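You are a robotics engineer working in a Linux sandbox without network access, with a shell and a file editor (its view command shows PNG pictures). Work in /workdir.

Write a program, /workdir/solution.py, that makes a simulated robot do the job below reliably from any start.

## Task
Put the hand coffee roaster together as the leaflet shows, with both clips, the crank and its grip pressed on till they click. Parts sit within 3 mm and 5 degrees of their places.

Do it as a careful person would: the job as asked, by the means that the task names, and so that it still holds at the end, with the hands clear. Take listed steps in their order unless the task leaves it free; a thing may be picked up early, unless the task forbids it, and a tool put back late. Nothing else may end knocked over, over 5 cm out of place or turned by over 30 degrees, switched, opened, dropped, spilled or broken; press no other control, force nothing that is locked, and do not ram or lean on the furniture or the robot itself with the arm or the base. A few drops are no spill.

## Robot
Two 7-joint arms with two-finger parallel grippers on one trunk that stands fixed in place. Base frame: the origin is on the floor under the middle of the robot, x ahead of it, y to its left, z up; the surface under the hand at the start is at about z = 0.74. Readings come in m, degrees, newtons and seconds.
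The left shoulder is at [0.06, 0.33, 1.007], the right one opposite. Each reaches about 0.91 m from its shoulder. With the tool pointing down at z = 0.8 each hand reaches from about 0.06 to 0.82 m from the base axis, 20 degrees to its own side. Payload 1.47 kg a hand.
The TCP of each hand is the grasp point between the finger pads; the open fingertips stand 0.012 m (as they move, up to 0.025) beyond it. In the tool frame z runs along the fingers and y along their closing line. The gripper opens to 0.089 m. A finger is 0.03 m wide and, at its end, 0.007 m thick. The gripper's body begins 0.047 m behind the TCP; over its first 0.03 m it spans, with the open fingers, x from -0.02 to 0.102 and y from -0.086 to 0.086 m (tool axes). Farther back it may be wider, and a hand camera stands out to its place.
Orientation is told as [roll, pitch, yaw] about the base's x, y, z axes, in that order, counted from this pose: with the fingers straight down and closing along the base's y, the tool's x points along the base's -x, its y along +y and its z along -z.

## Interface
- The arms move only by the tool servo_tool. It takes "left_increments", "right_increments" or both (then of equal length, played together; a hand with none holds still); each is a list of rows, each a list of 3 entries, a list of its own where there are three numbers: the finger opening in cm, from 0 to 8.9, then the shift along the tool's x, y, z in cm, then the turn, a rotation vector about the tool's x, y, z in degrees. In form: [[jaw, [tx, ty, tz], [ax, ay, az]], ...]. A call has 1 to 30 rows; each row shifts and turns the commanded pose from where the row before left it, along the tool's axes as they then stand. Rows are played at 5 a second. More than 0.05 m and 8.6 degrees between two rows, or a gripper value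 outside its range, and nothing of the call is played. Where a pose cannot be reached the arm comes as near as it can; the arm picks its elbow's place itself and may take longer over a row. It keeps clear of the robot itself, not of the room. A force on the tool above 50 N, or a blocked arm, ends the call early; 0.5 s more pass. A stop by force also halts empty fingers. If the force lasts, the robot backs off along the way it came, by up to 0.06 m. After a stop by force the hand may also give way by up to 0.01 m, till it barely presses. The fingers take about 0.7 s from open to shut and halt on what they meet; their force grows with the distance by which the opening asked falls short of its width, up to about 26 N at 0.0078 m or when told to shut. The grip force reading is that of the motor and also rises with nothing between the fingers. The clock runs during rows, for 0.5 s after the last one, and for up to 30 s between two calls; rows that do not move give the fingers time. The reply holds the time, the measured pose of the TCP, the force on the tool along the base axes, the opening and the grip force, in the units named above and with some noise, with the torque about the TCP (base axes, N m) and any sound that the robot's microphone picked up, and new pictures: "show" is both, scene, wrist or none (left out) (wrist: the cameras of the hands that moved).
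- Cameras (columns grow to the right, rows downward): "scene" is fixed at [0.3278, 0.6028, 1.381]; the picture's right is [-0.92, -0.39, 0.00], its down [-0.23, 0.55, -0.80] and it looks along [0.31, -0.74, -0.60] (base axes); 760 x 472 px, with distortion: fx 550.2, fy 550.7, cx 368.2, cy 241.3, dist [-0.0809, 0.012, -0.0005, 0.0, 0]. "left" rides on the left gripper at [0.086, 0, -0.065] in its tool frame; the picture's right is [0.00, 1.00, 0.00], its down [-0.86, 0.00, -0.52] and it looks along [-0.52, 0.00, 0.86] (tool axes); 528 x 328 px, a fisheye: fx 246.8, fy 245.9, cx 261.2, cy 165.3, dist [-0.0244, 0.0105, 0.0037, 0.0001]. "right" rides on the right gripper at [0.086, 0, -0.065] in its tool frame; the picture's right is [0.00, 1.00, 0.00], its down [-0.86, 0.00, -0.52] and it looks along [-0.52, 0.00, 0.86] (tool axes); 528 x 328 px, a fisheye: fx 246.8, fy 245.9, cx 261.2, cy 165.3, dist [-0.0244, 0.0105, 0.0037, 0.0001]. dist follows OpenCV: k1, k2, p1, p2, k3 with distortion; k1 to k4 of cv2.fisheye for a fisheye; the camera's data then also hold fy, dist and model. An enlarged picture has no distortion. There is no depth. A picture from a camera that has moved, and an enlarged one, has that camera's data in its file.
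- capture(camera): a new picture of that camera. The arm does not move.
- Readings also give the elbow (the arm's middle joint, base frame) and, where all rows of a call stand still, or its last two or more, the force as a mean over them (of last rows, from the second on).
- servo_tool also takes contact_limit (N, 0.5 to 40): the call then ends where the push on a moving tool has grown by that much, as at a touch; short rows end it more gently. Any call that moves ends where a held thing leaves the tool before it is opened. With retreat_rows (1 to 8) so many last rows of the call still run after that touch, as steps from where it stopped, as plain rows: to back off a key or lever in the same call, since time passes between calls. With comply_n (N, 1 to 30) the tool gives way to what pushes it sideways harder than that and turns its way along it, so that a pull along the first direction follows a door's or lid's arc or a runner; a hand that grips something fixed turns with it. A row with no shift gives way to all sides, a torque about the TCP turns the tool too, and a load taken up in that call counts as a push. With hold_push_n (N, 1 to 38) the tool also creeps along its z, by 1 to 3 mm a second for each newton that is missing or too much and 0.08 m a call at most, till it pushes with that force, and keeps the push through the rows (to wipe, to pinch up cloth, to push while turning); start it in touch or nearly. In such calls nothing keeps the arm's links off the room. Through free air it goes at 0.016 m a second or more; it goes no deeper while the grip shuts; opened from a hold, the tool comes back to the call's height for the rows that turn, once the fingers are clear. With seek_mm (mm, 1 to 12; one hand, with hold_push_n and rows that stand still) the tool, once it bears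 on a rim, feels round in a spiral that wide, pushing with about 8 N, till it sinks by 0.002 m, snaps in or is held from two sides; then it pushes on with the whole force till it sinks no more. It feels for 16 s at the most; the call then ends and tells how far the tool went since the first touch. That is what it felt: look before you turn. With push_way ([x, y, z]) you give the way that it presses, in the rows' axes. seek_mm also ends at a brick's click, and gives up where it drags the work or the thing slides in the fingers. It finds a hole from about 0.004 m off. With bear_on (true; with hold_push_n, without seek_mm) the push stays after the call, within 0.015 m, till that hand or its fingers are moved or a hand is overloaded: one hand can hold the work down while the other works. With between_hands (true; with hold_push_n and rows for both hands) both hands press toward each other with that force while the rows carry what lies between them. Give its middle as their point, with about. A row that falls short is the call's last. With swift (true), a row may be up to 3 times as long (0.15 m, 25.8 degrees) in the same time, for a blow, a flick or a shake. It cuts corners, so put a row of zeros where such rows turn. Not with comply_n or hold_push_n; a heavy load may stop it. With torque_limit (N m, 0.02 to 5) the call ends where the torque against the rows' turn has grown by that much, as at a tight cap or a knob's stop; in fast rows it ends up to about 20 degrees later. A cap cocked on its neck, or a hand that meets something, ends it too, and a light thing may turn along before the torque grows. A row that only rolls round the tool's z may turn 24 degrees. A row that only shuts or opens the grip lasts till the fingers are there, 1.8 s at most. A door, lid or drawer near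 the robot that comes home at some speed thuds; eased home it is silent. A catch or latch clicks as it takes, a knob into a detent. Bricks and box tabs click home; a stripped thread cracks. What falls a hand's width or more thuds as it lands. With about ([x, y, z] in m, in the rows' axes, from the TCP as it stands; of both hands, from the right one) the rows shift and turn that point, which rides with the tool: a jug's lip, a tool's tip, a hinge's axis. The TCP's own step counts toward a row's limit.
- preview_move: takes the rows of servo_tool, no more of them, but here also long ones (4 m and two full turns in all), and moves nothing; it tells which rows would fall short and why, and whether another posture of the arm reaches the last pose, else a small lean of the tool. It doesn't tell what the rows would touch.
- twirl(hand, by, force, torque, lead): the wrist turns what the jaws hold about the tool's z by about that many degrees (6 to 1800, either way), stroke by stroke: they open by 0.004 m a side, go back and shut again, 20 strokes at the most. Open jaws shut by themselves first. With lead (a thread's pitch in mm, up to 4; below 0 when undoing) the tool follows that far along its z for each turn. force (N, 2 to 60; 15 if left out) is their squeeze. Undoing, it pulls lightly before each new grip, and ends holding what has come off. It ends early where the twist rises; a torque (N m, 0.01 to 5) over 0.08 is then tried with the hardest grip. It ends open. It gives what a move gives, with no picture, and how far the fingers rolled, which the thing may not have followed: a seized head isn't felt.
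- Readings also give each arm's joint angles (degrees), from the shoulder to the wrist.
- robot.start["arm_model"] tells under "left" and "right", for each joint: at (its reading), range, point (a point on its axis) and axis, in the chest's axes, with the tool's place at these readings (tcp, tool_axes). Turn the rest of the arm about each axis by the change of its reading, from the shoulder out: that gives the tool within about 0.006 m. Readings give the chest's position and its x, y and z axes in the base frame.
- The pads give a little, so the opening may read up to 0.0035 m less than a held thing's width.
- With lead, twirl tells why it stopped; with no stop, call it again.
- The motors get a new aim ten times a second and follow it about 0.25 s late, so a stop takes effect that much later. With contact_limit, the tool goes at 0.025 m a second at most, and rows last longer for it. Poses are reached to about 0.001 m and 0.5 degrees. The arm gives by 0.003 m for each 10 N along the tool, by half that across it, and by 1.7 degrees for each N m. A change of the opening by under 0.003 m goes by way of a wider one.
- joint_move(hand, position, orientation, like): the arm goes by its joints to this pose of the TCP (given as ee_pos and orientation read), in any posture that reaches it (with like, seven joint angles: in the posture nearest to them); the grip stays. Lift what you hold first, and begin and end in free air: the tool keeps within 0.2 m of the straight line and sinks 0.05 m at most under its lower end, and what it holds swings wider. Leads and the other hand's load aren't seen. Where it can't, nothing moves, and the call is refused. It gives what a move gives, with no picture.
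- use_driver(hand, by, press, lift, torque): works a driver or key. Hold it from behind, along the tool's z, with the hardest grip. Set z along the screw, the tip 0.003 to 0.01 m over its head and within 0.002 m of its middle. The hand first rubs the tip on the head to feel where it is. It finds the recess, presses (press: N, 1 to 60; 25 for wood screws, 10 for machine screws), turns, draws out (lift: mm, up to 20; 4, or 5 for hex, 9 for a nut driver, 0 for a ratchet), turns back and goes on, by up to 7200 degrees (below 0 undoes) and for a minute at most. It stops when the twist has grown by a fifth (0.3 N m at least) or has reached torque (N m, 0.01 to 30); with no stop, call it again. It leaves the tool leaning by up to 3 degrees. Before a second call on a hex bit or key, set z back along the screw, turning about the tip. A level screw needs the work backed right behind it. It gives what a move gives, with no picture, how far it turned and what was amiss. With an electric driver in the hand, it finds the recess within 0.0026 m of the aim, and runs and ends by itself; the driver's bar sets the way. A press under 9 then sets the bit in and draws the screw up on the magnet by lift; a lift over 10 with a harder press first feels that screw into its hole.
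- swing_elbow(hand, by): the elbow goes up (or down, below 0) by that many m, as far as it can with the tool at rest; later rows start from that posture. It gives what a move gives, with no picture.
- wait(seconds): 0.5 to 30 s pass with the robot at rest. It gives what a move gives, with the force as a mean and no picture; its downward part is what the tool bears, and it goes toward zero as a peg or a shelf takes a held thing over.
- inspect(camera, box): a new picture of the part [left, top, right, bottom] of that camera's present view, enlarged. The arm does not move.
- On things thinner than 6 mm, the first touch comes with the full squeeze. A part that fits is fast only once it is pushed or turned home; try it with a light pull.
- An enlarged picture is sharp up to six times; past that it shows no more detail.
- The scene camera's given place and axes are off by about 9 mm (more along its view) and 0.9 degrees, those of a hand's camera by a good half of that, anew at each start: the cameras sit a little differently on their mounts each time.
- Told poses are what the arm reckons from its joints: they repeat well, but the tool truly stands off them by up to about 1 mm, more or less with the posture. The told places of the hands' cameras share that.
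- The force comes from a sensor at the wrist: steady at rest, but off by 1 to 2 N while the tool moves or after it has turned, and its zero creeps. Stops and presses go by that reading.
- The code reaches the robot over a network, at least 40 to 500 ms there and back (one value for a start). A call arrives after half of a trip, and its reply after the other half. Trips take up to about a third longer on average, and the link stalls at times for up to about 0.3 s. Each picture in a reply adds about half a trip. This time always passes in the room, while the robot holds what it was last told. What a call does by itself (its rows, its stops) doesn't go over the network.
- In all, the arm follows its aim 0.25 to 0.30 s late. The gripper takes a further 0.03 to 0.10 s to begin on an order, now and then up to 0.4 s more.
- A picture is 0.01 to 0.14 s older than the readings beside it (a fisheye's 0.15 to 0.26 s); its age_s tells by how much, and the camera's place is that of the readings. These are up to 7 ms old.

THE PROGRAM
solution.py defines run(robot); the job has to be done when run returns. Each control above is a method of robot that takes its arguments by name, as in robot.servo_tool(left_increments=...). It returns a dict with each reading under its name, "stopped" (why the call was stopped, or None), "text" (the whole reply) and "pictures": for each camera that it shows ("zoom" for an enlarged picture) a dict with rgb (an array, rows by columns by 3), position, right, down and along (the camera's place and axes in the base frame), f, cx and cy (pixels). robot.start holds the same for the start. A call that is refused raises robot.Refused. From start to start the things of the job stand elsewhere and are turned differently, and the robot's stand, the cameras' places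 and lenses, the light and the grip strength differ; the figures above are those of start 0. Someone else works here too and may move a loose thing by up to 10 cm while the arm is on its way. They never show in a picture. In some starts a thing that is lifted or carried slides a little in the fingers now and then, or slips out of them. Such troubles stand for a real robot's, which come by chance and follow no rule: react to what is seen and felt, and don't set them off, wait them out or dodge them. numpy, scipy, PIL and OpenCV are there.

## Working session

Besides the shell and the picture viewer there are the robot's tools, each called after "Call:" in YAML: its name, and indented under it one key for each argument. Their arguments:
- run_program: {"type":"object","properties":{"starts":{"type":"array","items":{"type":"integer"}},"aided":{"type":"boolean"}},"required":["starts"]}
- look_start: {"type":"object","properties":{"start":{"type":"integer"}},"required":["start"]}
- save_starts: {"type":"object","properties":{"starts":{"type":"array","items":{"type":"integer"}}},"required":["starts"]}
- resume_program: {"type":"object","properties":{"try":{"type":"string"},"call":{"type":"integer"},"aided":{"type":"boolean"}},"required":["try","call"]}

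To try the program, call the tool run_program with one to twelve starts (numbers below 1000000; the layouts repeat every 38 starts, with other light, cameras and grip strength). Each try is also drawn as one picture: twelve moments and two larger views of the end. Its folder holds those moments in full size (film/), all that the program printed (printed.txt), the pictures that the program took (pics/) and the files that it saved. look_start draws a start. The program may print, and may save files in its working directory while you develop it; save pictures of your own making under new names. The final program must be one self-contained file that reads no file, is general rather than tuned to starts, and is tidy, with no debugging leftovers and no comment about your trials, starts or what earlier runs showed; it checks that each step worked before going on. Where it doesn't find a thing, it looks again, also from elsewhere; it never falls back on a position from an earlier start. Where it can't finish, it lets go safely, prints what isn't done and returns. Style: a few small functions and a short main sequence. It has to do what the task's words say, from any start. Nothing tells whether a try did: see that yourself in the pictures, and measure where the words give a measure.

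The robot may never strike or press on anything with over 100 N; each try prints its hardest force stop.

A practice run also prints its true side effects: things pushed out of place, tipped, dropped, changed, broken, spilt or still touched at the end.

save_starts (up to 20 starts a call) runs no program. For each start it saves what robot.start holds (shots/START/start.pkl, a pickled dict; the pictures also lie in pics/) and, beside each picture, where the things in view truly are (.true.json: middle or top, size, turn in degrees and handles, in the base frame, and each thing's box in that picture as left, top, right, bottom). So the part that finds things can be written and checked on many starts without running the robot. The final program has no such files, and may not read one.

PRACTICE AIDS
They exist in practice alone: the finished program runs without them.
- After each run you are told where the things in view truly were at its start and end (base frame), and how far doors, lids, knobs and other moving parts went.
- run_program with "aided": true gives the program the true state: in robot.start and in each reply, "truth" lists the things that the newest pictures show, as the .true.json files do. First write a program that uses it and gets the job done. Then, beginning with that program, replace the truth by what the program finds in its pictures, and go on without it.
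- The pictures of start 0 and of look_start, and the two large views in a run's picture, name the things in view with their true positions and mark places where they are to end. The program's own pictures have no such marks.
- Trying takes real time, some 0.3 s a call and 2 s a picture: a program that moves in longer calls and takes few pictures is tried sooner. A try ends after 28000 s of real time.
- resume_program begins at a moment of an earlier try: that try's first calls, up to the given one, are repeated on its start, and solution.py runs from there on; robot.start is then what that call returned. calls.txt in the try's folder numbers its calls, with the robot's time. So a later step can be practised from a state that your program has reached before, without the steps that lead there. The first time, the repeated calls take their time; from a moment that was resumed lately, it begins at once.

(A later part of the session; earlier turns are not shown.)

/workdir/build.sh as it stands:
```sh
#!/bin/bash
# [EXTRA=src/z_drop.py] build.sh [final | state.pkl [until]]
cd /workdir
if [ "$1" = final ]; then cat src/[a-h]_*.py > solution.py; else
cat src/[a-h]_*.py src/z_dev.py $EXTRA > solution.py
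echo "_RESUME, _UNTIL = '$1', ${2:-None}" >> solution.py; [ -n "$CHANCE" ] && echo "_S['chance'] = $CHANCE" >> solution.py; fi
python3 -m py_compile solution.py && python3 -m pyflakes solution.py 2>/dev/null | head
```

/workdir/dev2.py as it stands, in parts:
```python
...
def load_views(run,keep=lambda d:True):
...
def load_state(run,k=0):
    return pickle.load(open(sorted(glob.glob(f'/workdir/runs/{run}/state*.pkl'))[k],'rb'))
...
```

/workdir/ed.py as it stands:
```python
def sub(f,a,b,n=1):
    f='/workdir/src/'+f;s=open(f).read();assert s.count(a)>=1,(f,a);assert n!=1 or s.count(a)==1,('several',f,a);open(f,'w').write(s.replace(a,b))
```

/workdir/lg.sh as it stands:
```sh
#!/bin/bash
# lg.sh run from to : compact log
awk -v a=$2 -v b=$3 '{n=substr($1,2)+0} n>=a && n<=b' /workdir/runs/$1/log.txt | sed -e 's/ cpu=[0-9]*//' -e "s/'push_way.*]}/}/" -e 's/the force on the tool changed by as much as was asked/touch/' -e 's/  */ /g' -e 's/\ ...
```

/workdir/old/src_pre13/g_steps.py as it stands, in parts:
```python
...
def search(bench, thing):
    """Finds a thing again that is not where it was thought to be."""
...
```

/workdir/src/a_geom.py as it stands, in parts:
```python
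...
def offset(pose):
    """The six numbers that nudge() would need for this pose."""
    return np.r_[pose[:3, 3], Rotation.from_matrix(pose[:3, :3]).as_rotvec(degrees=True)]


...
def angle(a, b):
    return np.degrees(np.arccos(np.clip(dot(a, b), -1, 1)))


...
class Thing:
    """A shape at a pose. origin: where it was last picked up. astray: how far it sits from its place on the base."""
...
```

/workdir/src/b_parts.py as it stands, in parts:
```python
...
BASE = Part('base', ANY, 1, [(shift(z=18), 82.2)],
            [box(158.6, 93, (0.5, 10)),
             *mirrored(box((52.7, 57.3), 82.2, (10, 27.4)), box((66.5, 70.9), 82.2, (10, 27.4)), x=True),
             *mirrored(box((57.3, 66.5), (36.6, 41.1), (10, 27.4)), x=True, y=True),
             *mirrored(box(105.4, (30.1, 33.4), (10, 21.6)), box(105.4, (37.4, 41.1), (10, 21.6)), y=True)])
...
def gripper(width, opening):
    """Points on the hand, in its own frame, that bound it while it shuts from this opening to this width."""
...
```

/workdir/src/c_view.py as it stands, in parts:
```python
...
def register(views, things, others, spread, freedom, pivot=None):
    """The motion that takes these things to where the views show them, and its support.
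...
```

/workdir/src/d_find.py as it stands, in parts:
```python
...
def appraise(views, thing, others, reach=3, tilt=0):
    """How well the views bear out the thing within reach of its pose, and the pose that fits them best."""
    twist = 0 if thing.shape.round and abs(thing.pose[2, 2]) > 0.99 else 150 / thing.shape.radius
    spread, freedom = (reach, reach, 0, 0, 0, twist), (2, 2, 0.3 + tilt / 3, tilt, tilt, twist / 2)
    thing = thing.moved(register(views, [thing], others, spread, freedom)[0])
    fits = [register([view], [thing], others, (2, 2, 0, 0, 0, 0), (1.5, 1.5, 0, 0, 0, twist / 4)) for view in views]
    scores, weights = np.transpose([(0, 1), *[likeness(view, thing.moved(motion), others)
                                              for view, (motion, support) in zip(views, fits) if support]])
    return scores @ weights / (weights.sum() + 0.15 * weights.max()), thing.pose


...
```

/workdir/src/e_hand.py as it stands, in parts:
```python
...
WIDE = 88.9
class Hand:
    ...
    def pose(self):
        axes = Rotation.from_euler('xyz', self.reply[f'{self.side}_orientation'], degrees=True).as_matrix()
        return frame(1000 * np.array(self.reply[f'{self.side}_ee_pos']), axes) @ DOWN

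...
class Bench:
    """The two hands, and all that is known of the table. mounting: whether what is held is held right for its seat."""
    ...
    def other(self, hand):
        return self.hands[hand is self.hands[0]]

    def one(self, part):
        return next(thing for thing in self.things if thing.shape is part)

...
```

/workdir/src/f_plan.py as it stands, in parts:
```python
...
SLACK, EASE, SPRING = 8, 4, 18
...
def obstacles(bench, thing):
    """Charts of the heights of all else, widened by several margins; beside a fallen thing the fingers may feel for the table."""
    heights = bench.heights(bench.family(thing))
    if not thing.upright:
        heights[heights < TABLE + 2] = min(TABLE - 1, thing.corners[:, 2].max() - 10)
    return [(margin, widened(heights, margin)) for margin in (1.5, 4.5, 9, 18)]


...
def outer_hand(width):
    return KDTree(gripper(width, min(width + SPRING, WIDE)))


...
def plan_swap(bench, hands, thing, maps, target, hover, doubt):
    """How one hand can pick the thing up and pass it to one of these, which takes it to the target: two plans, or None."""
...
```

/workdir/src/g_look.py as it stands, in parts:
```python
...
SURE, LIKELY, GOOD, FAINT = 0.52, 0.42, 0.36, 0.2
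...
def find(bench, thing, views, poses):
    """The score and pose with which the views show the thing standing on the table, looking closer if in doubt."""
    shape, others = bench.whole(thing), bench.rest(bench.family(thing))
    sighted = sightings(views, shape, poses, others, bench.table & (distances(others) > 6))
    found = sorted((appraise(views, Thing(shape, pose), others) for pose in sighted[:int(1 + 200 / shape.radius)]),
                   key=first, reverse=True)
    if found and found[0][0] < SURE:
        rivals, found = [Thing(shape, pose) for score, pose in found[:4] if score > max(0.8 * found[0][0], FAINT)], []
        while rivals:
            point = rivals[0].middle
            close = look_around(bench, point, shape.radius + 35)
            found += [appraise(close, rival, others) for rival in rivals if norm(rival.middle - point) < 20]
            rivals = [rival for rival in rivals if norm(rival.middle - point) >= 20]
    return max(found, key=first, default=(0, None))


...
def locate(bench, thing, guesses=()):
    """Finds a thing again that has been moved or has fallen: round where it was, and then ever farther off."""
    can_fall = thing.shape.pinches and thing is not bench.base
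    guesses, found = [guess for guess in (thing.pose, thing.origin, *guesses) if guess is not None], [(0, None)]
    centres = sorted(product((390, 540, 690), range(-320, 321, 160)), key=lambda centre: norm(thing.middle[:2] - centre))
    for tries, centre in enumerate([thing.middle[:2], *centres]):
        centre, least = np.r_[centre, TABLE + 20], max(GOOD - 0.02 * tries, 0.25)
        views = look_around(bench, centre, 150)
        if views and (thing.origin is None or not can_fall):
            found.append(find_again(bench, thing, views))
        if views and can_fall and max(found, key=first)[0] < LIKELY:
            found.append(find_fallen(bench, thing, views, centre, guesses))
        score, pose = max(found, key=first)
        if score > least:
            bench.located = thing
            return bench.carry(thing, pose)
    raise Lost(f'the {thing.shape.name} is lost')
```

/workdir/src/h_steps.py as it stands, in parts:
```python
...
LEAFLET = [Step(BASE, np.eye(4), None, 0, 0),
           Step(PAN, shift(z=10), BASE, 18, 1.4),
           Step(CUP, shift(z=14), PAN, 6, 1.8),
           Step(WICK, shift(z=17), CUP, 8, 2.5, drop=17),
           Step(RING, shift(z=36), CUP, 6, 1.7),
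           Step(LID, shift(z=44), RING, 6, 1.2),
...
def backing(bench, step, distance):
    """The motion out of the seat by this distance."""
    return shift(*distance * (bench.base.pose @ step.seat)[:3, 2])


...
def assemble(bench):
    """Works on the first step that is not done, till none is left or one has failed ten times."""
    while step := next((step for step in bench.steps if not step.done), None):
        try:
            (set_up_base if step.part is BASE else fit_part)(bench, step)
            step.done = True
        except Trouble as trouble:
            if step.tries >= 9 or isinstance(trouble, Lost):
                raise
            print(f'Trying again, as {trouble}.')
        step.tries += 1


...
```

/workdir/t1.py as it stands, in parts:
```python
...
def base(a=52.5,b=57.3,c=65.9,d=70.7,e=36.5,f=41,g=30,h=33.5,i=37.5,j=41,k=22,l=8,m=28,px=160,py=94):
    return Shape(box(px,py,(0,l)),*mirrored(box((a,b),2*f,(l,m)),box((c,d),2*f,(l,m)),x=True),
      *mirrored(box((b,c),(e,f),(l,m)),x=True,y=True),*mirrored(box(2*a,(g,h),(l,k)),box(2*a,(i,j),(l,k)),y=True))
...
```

```bash
cd /workdir && Q=1 W=250 ./lg.sh 020_start31 555 568 | grep -v "RECOG"; echo; Q=1 W=220 ./lg.sh 020_start31 498 508; grep -h "leant\|rammed\|bumped" runs/0*/log.txt | cut -c1-60 | head; grep -l "leant" runs/0*/log.txt
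```

```text
[555 t=1604] servo l 11 p [725.4 87.2 935. ] [-0.1 14.8 100.1] F [-0.1 0.3 -0.1] gap 88.7 0.0 q [-13. 69. 78. 52. -56. 83. -43.] 
[556 t=1604] HANDOVER snuffer lid right 29.8 15.9
[556 t=1604] plan snuffer lid right w 29.8 grasp [-5.2 -9.1 -4.8 56.8 -98.4 39.8] posture [607. 46.2 -128. ]
[557 t=1626] servo l 18 p [310.6 421.3 1000.7] [0.1 -0.1 131.9] F [0. 0.2 -0.2] gap 88.7 0.0 q [-123. 75. 135. 142. -44. 103. -17.] 
[558 t=1630] joint l 0 {'hand': 'left'} p [309.6 419.7 1000.1] [0. -0.2 131.9] F [0.5 -0.1 -0.3] gap 88.7 0.0 q [-18. -43. -1. 147. -1. 76. -67.] 
[559 t=1636] servo r 30 p [737.7 82.5 821.4] [6.9 70.2 179.4] F [0.7 2. -0.2] gap 38.1 0.1 q [-100. -100. 99. 73. 42. 15. 57.] 
[560 t=1637] servo r 2 p [737.5 82.3 822.2] [6.9 70.2 179.4] F [0.5 2.2 -0.8] gap 38.1 0.0 q [-100. -100. 99. 73. 42. 15. 56.] 
[561 t=1637] APP 145 confirm snuffer lid 1 views 0.39 at [748.9 80.4 751.6] up -1.00 moved [1. -0.1 -0.1]
[562 t=1638] servo r 2 p [738.9 81.5 789. ] [5.6 70.5 178.2] F [0.1 2. -0.5] gap 38.1 0.0 q [-101. -105. 98. 70. 42. 15. 61.] 
[563 t=1640] servo r 6 {cl: 5} p [738.8 86.4 775.5] [5.4 70.5 178.1] F [0.4 -0.1 -0.5] gap 38.1 0.1 q [-102. -107. 96. 68. 42. 16. 64.] the right wrist leant on something, up to 24 N
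[564 t=1641] servo r 2 p [738.6 88.5 777.6] [4.8 71.1 177.9] F [0.3 0. -0.1] gap 38.1 0.0 q [-102. -107. 96. 68. 42. 16. 64.] the right wrist leant on something, up to 40 N | hardest press of base, trunk or arm so far: 38 N
[565 t=1642] servo r 2 p [738.6 88.2 777.2] [4.8 71. 178. ] F [0.2 -0.1 0. ] gap 20.4 27.8 q [-102. -107. 96. 68. 42. 16. 64.] the right wrist leant on something, up to 41 N | hardest press of base, trunk or arm so far: 38 N
[565 t=1642] TROUBLE close_on<close_on<pick_up<hand_over : the fingers hold 20 mm instead of 30 mm
[566 t=1644] servo r 2 p [738.5 88.8 778.5] [4.2 71.3 177.5] F [0.1 0.1 -0.1] gap 34.0 0.1 q [-102. -107. 96. 68. 42. 16. 64.] the right wrist leant on something, up to 42 N | hardest press of base, trunk or arm so far: 38 N
[567 t=1645] servo r 5 p [739.6 79.8 813.2] [6.9 69.8 179.5] F [0.4 0. -0.6] gap 34.0 0.1 q [-101. -101. 99. 72. 42. 15. 57.] the right wrist leant on something, up to 41 N | hardest press of base, trunk or arm so far: 38 N
[567 t=1645] LOCATE base [479.1 8.9 754.2] true []
[568 t=1652] servo r 30 p [307.1 -417.5 1000.1] [0.1 0. 39.8] F [-0.7 -3.7 -0.3] gap 34.0 0.1 q [-68. -56. 34. 146. 28. 85. 90.] hardest press of base, trunk or arm so far: 38 N

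[498 t=1433] servo l 2 p [739.4 75.4 767.2] [5.4 68.8 -136.7] F [0.4 0. -0.3] gap 38.1 0.0 q [18. 68. 30. 72. -109. 79. 131.] 
[499 t=1434] servo l 2 p [739.3 75.3 767.4] [4.8 68.7 -137.6] F [0.4 0. -0.2] gap 29.6 28.0 q [18. 68. 30. 72. -109. 79. 131.] 
[500 t=1435] servo l 4 p [739.2 75.6 822.2] [4.6 68.7 -137.7] F [0.4 -0.2 -0.5] gap 29.6 27.2 q [16. 61. 31. 76. -106. 79. 128.] 
[501 t=1442] servo l 30 p [601.7 44.3 908. ] [-38.9 -29.3 16.7] F [0.6 0.1 0.1] gap 29.6 27.7 q [-10. 27. 29. 107. -127. -12. -31.] 
[502 t=1446] servo l 18 p [454.7 10.9 999.7] [-78.6 -61.7 -33.7] F [0.6 0.5 0.2] gap 29.6 28.2 q [-23. 69. 61. 80. -148. -68. -84.] 
[502 t=1446] AGAIN left
[503 t=1450] servo l 16 p [309. 419.4 998.6] [0.2 0.1 -88.3] F [0.4 -0.2 0.3] gap 29.6 28.0 q [-84. -21. 50. 125. -163. -70. -131.] 
[504 t=1450] joint_move EXC Refused('it found no way there; nothing moved')
[504 t=1450] TROUBLE ask<unfold<park<travel : refused: it found no way there; nothing moved
[505 t=1450] joint_move EXC Refused('it found no way there; nothing moved')
[505 t=1450] TROUBLE ask<unfold<park<travel : refused: it found no way there; nothing moved
[506 t=1454] servo l 17 p [453.3 11.6 1001. ] [-78.7 -62.3 -33.6] F [0.4 0.1 0.2] gap 29.6 28.4 q [-23. 68. 60. 80. -147. -68. -86.] 
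[507 t=1458] servo r 16 p [470.5 -52.5 1077.2] [-29.7 22.9 -123.4] F [0.2 -2.7 0.1] gap 24.1 0.0 q [-18. 2. 36. 103. 36. 80. -52.] 
[234 t=475 cpu=38] servo l 19  p [424.3 -11.2 881.7] [  -5.4
[563 t=1640 cpu=509] servo r 6 {'contact_limit': 5} p [738.8
[564 t=1641 cpu=509] servo r 2  p [738.6  88.5 777.6] [  4.8
[565 t=1642 cpu=509] servo r 2  p [738.6  88.2 777.2] [  4.8
[566 t=1644 cpu=509] servo r 2  p [738.5  88.8 778.5] [  4.2
[567 t=1645 cpu=509] servo r 5  p [739.6  79.8 813.2] [  6.9
runs/010_start14/log.txt
runs/020_start31/log.txt
```

```bash
cd /workdir && cat > e2.py <<'EOF'
from ed import sub
sub('f_plan.py', '''    return KDTree(gripper(width, min(width + SPRING, WIDE)))
''', '''    """Points that fill the room which a hand needs to hold this width and to let go."""
    return KDTree(np.unique(np.concatenate([gripper(width, min(width + extra, WIDE)) for extra in (-7, 0, 9, SPRING)]), axis=0))
''')
sub('d_find.py', '''    fits = [register([view], [thing], others, (2, 2, 0, 0, 0, 0), (1.5, 1.5, 0, 0, 0, twist / 4)) for view in views]
''', '''    if any(other.shape is thing.shape and norm(other.middle - thing.middle) < 5 for other in others):
        return 0, thing.pose
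    fits = [register([view], [thing], others, (2, 2, 0, 0, 0, 0), (1.5, 1.5, 0, 0, 0, twist / 4)) for view in views]
''')
sub('d_find.py', '''    """How well the views bear out the thing within reach of its pose, and the pose that fits them best."""
''', '''    """How well the views bear out the thing near its pose, unless its twin is there; and the pose that fits best."""
''')
sub('g_look.py', '''        rivals, found = [Thing(shape, pose) for score, pose in found[:4] if score > max(0.8 * found[0][0], FAINT)], []
        while rivals:
''', '''        rivals, found = [Thing(shape, pose) for score, pose in found[:5] if score > max(0.65 * found[0][0], FAINT)], []
        while rivals and all(score < LIKELY for score, _ in found):
''')
sub('g_look.py', '''max(GOOD - 0.02 * tries, 0.25)''', '''np.interp(tries, (0, 6, 15), (GOOD, 0.24, FAINT))''')
sub('h_steps.py', '''or one has failed ten times.''', '''or one has failed too often.''')
sub('h_steps.py', '''step.tries >= 9 or''', '''step.tries >= 13 or''')
EOF
python3 e2.py
cat > t87.py <<'EOF'
exec(open('dev2.py').read())
class R: start={}
for run,n,name,k in (('020_start31',409,'snuffer lid',5),('020_start31',1192,'stand',7),('020_start21',504,'bearing block',10),('017_start3',642,'bearing block',10),('017_start3',500,'wind shield',8)):
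    st=load_state(run)
    v=load_views(run,lambda d:n-2<=d['n']<=n+3 and d['who']=='pick_up')[0]
    b=Bench(R);b.things=v.things
    b.ground,b.table,b.base=st['ground'].astype(np.float32),st['table'],b.one(BASE)
    for h,p,o in zip(b.hands,((.31,.42,1),(.31,-.42,1)),((0,0,90),(0,0,-90))): h.reply={f'{h.side}_ee_pos':p,f'{h.side}_orientation':o}
    th=[t for t in b.things if t.shape.name==name and t.holder is None and not t.upright]
    if not th: print('none',run);continue
    th=th[0];step=[s for s in LEAFLET if s.part is th.shape][-1]
    maps=obstacles(b,th);target=b.base.pose@step.seat;hover=backing(b,step,step.entry+25)
    for doubt in (1,2):
        t0=time.time();r=plan_swap(b,b.hands,th,maps,target,hover,doubt)
        print(run,name,'%.1fs'%(time.time()-t0),r and (r[0].hand.side,r[0].width,r[1].width,offset(r[0].grasp@inv(r[1].grasp)),'tilt %.0f'%angle(r[0].pick[:3,2],np.array([0,0,-1]))),flush=True)
EOF
export OMP_NUM_THREADS=1 OPENBLAS_NUM_THREADS=1; timeout 330 python3 t87.py
python3 - <<'EOF'
import re,glob,numpy as np
n=0;big=[]
for f in glob.glob('/workdir/runs/020_start*/log.txt'):
    for l in open(f):
        m=re.search(r'servo (\w) (\d+) .* p \[(.*?)\] \[(.*?)\] .* q \[(.*?)\]',l)
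        if m and int(m[2])>6:
            n+=1;q=np.array(m[5].split(),float);p=np.array(m[3].split(),float)
            if abs(q[2])>90 and p[2]<990: big.append((f[-10:-8],l.split()[0],p.round().tolist(),q[2]))
print(n,len(big),big[:30])
EOF
```

```text
020_start31 snuffer lid 5.2s ('right', np.float64(29.8), np.float64(15.9), array([-32.48,   0.89,  39.61, -98.74,  83.74, -26.46]), 'tilt 51')
020_start31 snuffer lid 6.5s ('right', np.float64(29.8), np.float64(15.9), array([-33.68,   3.77,  40.62,  98.45,  76.58,  17.36]), 'tilt 48')
020_start31 stand 1.2s ('left', np.float64(72.0), np.float64(8.0), array([-81.18,   8.  ,  16.26, -69.28,  69.28, -69.28]), 'tilt 1')
020_start31 stand 0.5s ('left', np.float64(72.0), np.float64(8.0), array([-81.18,   8.  ,  16.26, -69.28,  69.28, -69.28]), 'tilt 1')
020_start21 bearing block 7.7s None
020_start21 bearing block 8.8s None
017_start3 bearing block 2.4s ('right', np.float64(15.0), np.float64(15.0), array([ -8.  ,   0.  ,  58.76, 180.  ,   0.  ,  -0.  ]), 'tilt 60')
017_start3 bearing block 2.5s ('left', np.float64(15.0), np.float64(15.0), array([ -8.  ,  -0.  ,  58.76,  -0.  , 180.  ,  -0.  ]), 'tilt 50')
017_start3 wind shield 1.2s ('right', np.float64(51.6), np.float64(3.0), array([ 31.41,  42.39,  43.49,  90.12, -31.3 ,  15.89]), 'tilt 29')
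017_start3 wind shield 1.0s ('right', np.float64(51.6), np.float64(3.0), array([ 31.41,  42.39,  43.49,  90.12, -31.3 ,  15.89]), 'tilt 29')
3364 70 [('23', '[361', [457.0, -5.0, 955.0], np.float64(92.0)), ('20', '[223', [511.0, -125.0, 868.0], np.float64(95.0)), ('20', '[568', [485.0, 103.0, 955.0], np.float64(102.0)), ('21', '[187', [368.0, 14.0, 900.0], np.float64(95.0)), ('21', '[557', [394.0, 34.0, 955.0], np.float64(102.0)), ('28', '[155', [517.0, -1.0, 954.0], np.float64(97.0)), ('28', '[157', [497.0, 42.0, 955.0], np.float64(108.0)), ('28', '[161', [531.0, 6.0, 955.0], np.float64(97.0)), ('28', '[207', [516.0, -0.0, 954.0], np.float64(96.0)), ('28', '[209', [497.0, 43.0, 956.0], np.float64(107.0)), ('28', '[213', [531.0, 6.0, 955.0], np.float64(96.0)), ('28', '[259', [517.0, 0.0, 955.0], np.float64(96.0)), ('28', '[261', [497.0, 44.0, 955.0], np.float64(107.0)), ('28', '[265', [530.0, 6.0, 955.0], np.float64(96.0)), ('28', '[431', [789.0, 212.0, 915.0], np.float64(126.0)), ('28', '[438', [521.0, -32.0, 908.0], np.float64(141.0)), ('28', '[444', [519.0, -32.0, 887.0], np.float64(142.0)), ('28', '[448', [520.0, -31.0, 864.0], np.float64(142.0)), ('28', '[792', [522.0, 29.0, 902.0], np.float64(112.0)), ('28', '[802', [496.0, 43.0, 955.0], np.float64(116.0)), ('28', '[804', [531.0, 6.0, 955.0], np.float64(107.0)), ('24', '[160', [560.0, 197.0, 867.0], np.float64(105.0)), ('24', '[481', [437.0, -1.0, 968.0], np.float64(94.0)), ('24', '[511', [561.0, -17.0, 901.0], np.float64(127.0)), ('26', '[151', [445.0, 54.0, 900.0], np.float64(94.0)), ('26', '[454', [465.0, 66.0, 955.0], np.float64(100.0)), ('26', '[602', [472.0, 114.0, 925.0], np.float64(97.0)), ('26', '[603', [494.0, 72.0, 914.0], np.float64(107.0)), ('26', '[618', [497.0, 28.0, 955.0], np.float64(132.0)), ('26',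 '[620', [464.0, 67.0, 955.0], np.float64(135.0))]
```

```bash
cd /workdir && grep -n "HANDOVER\|SETDOWN" runs/020_start21/log.txt | cut -c1-120; python3 - <<'EOF'
import re,glob,numpy as np
n=0;big=[]
for f in glob.glob('/workdir/runs/020_start*/log.txt')+glob.glob('/workdir/runs/017_start*/log.txt'):
    for l in open(f):
        m=re.search(r'servo (\w) (\d+) .* p \[(.*?)\] \[(.*?)\] .* q \[(.*?)\]',l)
        if m and int(m[2])>6:
            n+=1;q=np.array(m[5].split(),float);p=np.array(m[3].split(),float);o=np.radians(np.array(m[4].split(),float))
            if abs(q[2])>85 and np.cos(o[0])*np.cos(o[1])<.7: big.append((f[-18:-8],l.split()[0],p.round().tolist(),float(q[2]),round(np.cos(o[0])*np.cos(o[1]),2)))
print(n,len(big));[print(b) for b in big[:30]]
EOF
./build.sh final; awk 'length>120{print FILENAME": "FNR": "length}' src/[a-h]_*.py | wc -l; grep -n '.\{121,\}' src/[a-h]_*.py
```

```text
182:[181 t=509 cpu=120]   SETDOWN base [420.  20. 740.] tilt 0
570:[508 t=1270 cpu=275]   SETDOWN bearing block [560.   -1.8 743.8] tilt 14
6480 9
('20_start31', '[559', [738.0, 82.0, 821.0], 99.0, np.float64(0.34))
('20_start31', '[797', [648.0, 56.0, 873.0], 87.0, np.float64(0.55))
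('17_start18', '[648', [612.0, -136.0, 842.0], 128.0, np.float64(0.17))
('17_start18', '[653', [610.0, -84.0, 845.0], 128.0, np.float64(0.2))
('17_start18', '[657', [610.0, -64.0, 844.0], 129.0, np.float64(0.19))
('17_start51', '[606', [412.0, -135.0, 863.0], 86.0, np.float64(0.34))
('017_start3', '[659', [448.0, -43.0, 913.0], 98.0, np.float64(0.5))
('017_start3', '[664', [447.0, -42.0, 891.0], 101.0, np.float64(0.47))
('017_start3', '[668', [447.0, -41.0, 863.0], 109.0, np.float64(0.44))
55
src/a_geom.py:197:        self.props = self.corners[np.unique((self.corners @ np.array(list(product((-1, -0.4, 0.4, 1), repeat=3))).T).argmax(0))]
src/b_parts.py:48:              [box(104, 3, (0, 51.6)), *[disc(5.8, -1.5, 1.5).moved(shift(x, 0, 25.8) @ ENDWISE) for x in range(-40, 41, 16)]],
src/b_parts.py:60:             *mirrored(plate([(4.5, 8.9), (7.75, 8.9), (7.75, 1.6), (5.6, 0), (4.5, 1.6)], 43.6).moved(ACROSS), y=True)])
src/c_view.py:84:    return np.dstack([cv2.transform(slopes[a] * slopes[b], np.full((1, 3), 1 / 3)) for a, b in ((0, 0), (0, 1), (1, 1))])
src/c_view.py:141:        traces = (view.trace(apply(some, points[k]), tangents[k] @ some[:, :3, :3].swapaxes(1, 2)) for some in batches(trials, 200))
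src/c_view.py:166:    """How well the view bears out the thing, by its outline, by the lack of other edges and by its colour; and a weight."""
src/c_view.py:181:        colour = np.interp(np.median(own) - np.median(around), (low - 0.6 * abs(low), low, high, high + 0.1), (0, 1, 1, 0))
src/d_find.py:30:    return cv2.warpPerspective(image, lens @ table, CELLS, flags=cv2.INTER_LINEAR | cv2.WARP_INVERSE_MAP, borderMode=border)
src/d_find.py:34:    """For each of several directions: the edges beside this colour, as bytes about 128; zero for what is out of sight."""
src/d_find.py:43:    return np.array([(127 * (chart - 0.7 * cv2.blur(chart, (int(6 * blur),) * 2)) + 128.5) * shown for chart in charts], np.uint8)
src/d_find.py:47:    """For each pose at each place on this grid, and each quarter of its outline: the edges there, and the share in sight."""
src/d_find.py:57:    i, j = [np.clip(((points[..., k, None] + grid - eye[k]) * gain + eye[k] - CORNER[k]) / CELL + 0.5, 0, CELLS[k] - 1).astype(int)
src/d_find.py:102:        if (planes @ (*foot, 1)).max() < 0.01 and all(angle(part.symmetries[:, :3, :3] @ normal, face).min() > 10 for face in faces):
src/d_find.py:116:    return np.array([turn(z=yaw) @ centred(shape, attitude) for yaw in np.arange(0, 360 / turns if turns < ROUND else 1, step)])
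src/d_find.py:134:    slopes = np.tanh(100 * np.nan_to_num(np.gradient(cv2.GaussianBlur(np.clip(warmth, level, level + 0.4), (0, 0), 1.5))))
src/d_find.py:135:    rim = np.array([(0, y, 0, 0, 1) for y in range(0, 420, 5)] + [(x, y, 0, 1 - y / 210, 0) for x in range(0, 60, 3) for y in (0, 420)])
src/d_hunt.py:14:    """For each of several directions: an image of the edges beside this colour that the known things do not account for."""
src/d_hunt.py:26:    return np.array([cv2.GaussianBlur(image, (0, 0), blur) - 0.7 * cv2.blur(image, (int(6 * blur + 8),) * 2) for image in images])
src/d_hunt.py:34:    sketches = np.array([shape.sketch(c // 121 - 5, c // 11 % 11 - 5, c % 11 - 5)[:, ::2] for c in codes.tolist()], np.float32)
src/d_hunt.py:56:    edges, floors = [new_edges(view, shape.colour, others) for view in views], (-widened(-heights, 4) - 1.5, widened(heights, 3) - 1.5)
src/d_hunt.py:66:    for grain, count, fresh in ((0.12, 1500, 20000), (0.08, 1000, 20000), (0.055, 500, 10000), (0.035, 250, 0), (0.02, 120, 0)):
src/d_hunt.py:70:            scores = np.concatenate([sum(fitness(shape, some, *seen) for seen in zip(views, images)) for some in batches(poses, 2000)])
src/d_hunt.py:72:            scores *= value_under(middles, allowed) / (1 + (norm((middles - centre)[:, :2], axis=1) / (3.5 * spread)) ** 2)
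src/d_hunt.py:78:            steps = rng.normal(size=(len(parents), 6)) * rng.uniform(0.2, 1.5, (len(parents), 1)) * grain * np.repeat((size, 80), 3)
src/d_hunt.py:98:    found = [appraise(views, Thing(shape, pose), others, 2, 5) for pose in distinct(shape, poses, 0.3 * shape.radius)[:10]]
src/d_hunt.py:99:    found += [(1.15 * score, pose) for score, pose in (appraise(views, Thing(shape, guess), others, 5) for guess in guesses)]
src/e_hand.py:158:                (left, near), (right, far) = [cells_at(f(apply(thing.pose, solid.corners), 0)) for f in (np.min, np.max)]
src/e_hand.py:160:                starts = apply(inv(thing.pose), np.c_[XS[cells].ravel(), YS[cells].ravel(), np.full(XS[cells].size, 2e3)])
src/e_hand.py:244:    """For those of these eyes that the hand's camera can get to: the handiest pose with the target in view, and its cost."""
src/f_plan.py:12:    """Which hand takes a part, the hand's pose there, the part's pose in the hand, its width there, and where it goes."""
src/f_plan.py:41:    """Charts of the heights of all else, widened by several margins; beside a fallen thing the fingers may feel for the table."""
src/f_plan.py:49:    """What the nearness of other things costs these points of a hand at each pose; infinite where they would touch one."""
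src/f_plan.py:57:    """The hand's poses on the part at this pose, by symmetry and grasp, and what it costs to get to each from the hover."""
src/f_plan.py:72:    costs += leverage / 20 + abs(hand.posture(ends)[2] - hand.posture(hand.pose)[2]) / 300 + doubt * np.random.random(costs.shape)
src/f_plan.py:77:    """For each grasp: the part's pose in the hand that takes it to the target most handily after these picks, and the cost."""
src/f_plan.py:100:    return KDTree(np.unique(np.concatenate([gripper(width, min(width + extra, WIDE)) for extra in (-7, 0, 9, SPRING)]), axis=0))
src/f_plan.py:116:    poses, costs = shift(450, 0, 1000) @ nudges(np.c_[np.zeros((3000, 3)), Rotation.random(3000).as_rotvec(degrees=True)]), 0
src/f_plan.py:125:    """How one hand can pick the thing up and pass it to one of these, which takes it to the target: two plans, or None."""
src/f_plan.py:153:    """A way to set the thing down in the open, as upright as can be and with a way onward; it may have to topple into place."""
src/f_plan.py:154:    zones = [np.array([shift(x, side * y) for x, y in product(range(360, 621, 20), range(0, 261, 20))]) for side in (-1, 1)]
src/f_plan.py:160:                spots.append(zone[np.argmax(np.minimum(room, 60) - norm(zone[:, :2, 3] - (470, 0), axis=1) / 8)] @ turn(z=yaw))
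src/f_plan.py:164:            leans = [centred(thing.shape, turn(*way) @ attitude) for way in {(lean, 0), (-lean, 0), (0, lean), (0, -lean)}]
src/f_plan.py:174:    tips = thing.middle + ways * (((thing.corners - thing.middle) @ ways.T).min(0)[:, None] - 22) + aside * np.cross(ways, (0, 0, 1))
src/f_plan.py:182:    costs += np.where(lift < 1, lift / 5, np.inf) - np.minimum(open_spots(bench, thing, nudges(np.c_[48 * ways, 0 * ways]) @ thing.pose), 40) / 4
src/g_look.py:9:    """The support, the camera's correction and the matched points for a fit to the fingers that begins at this depth."""
src/g_look.py:44:        for seen, pose in ((hand.matches, np.eye(4)), (matches, base.pose @ shift(*x[6:9]) @ turn(z=x[9]) @ inv(base.pose))):
src/g_look.py:131:    score, pose = appraise([view], Thing(bench.whole(root), root.pose), bench.rest(bench.family(root)), 3 if just_located is root else 8)
src/g_look.py:149:    """The score and pose with which close views show the thing in any attitude, at the likeliest places of these views."""
src/g_look.py:158:            found.append(recognise(close, shape, others, hunt(close, shape, others, heights, bench.table, place, 10), near))
src/g_look.py:166:    centres = sorted(product((390, 540, 690), range(-320, 321, 160)), key=lambda centre: norm(thing.middle[:2] - centre))
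src/h_steps.py:6:    """Comes to the pose by way of this shift and shuts the fingers on what is this wide; their tips may touch the table."""
src/h_steps.py:76:    motion, support = register(views, [Thing(thing.shape, tool @ hand.taken)], set(others) - {thing}, (7, 0, 7, 0, 10, 0),
src/h_steps.py:223:    """Gets the thing into a hand so that it can go into its seat; it may first have to be passed on, laid otherwise or pushed clear."""
src/h_steps.py:265:        return doubt + 0.2 / norm(np.cross(unit(eye - point), unit(own - point))) + post[1] / 100 + norm(eye - point) / 1500
src/h_steps.py:429:        motion, _ = register(views, [thing], bench.things, np.r_[6 * ways, 0, 0, 0], np.r_[0.5 + 1.5 * ways, 0, 0, 0], middle)
```

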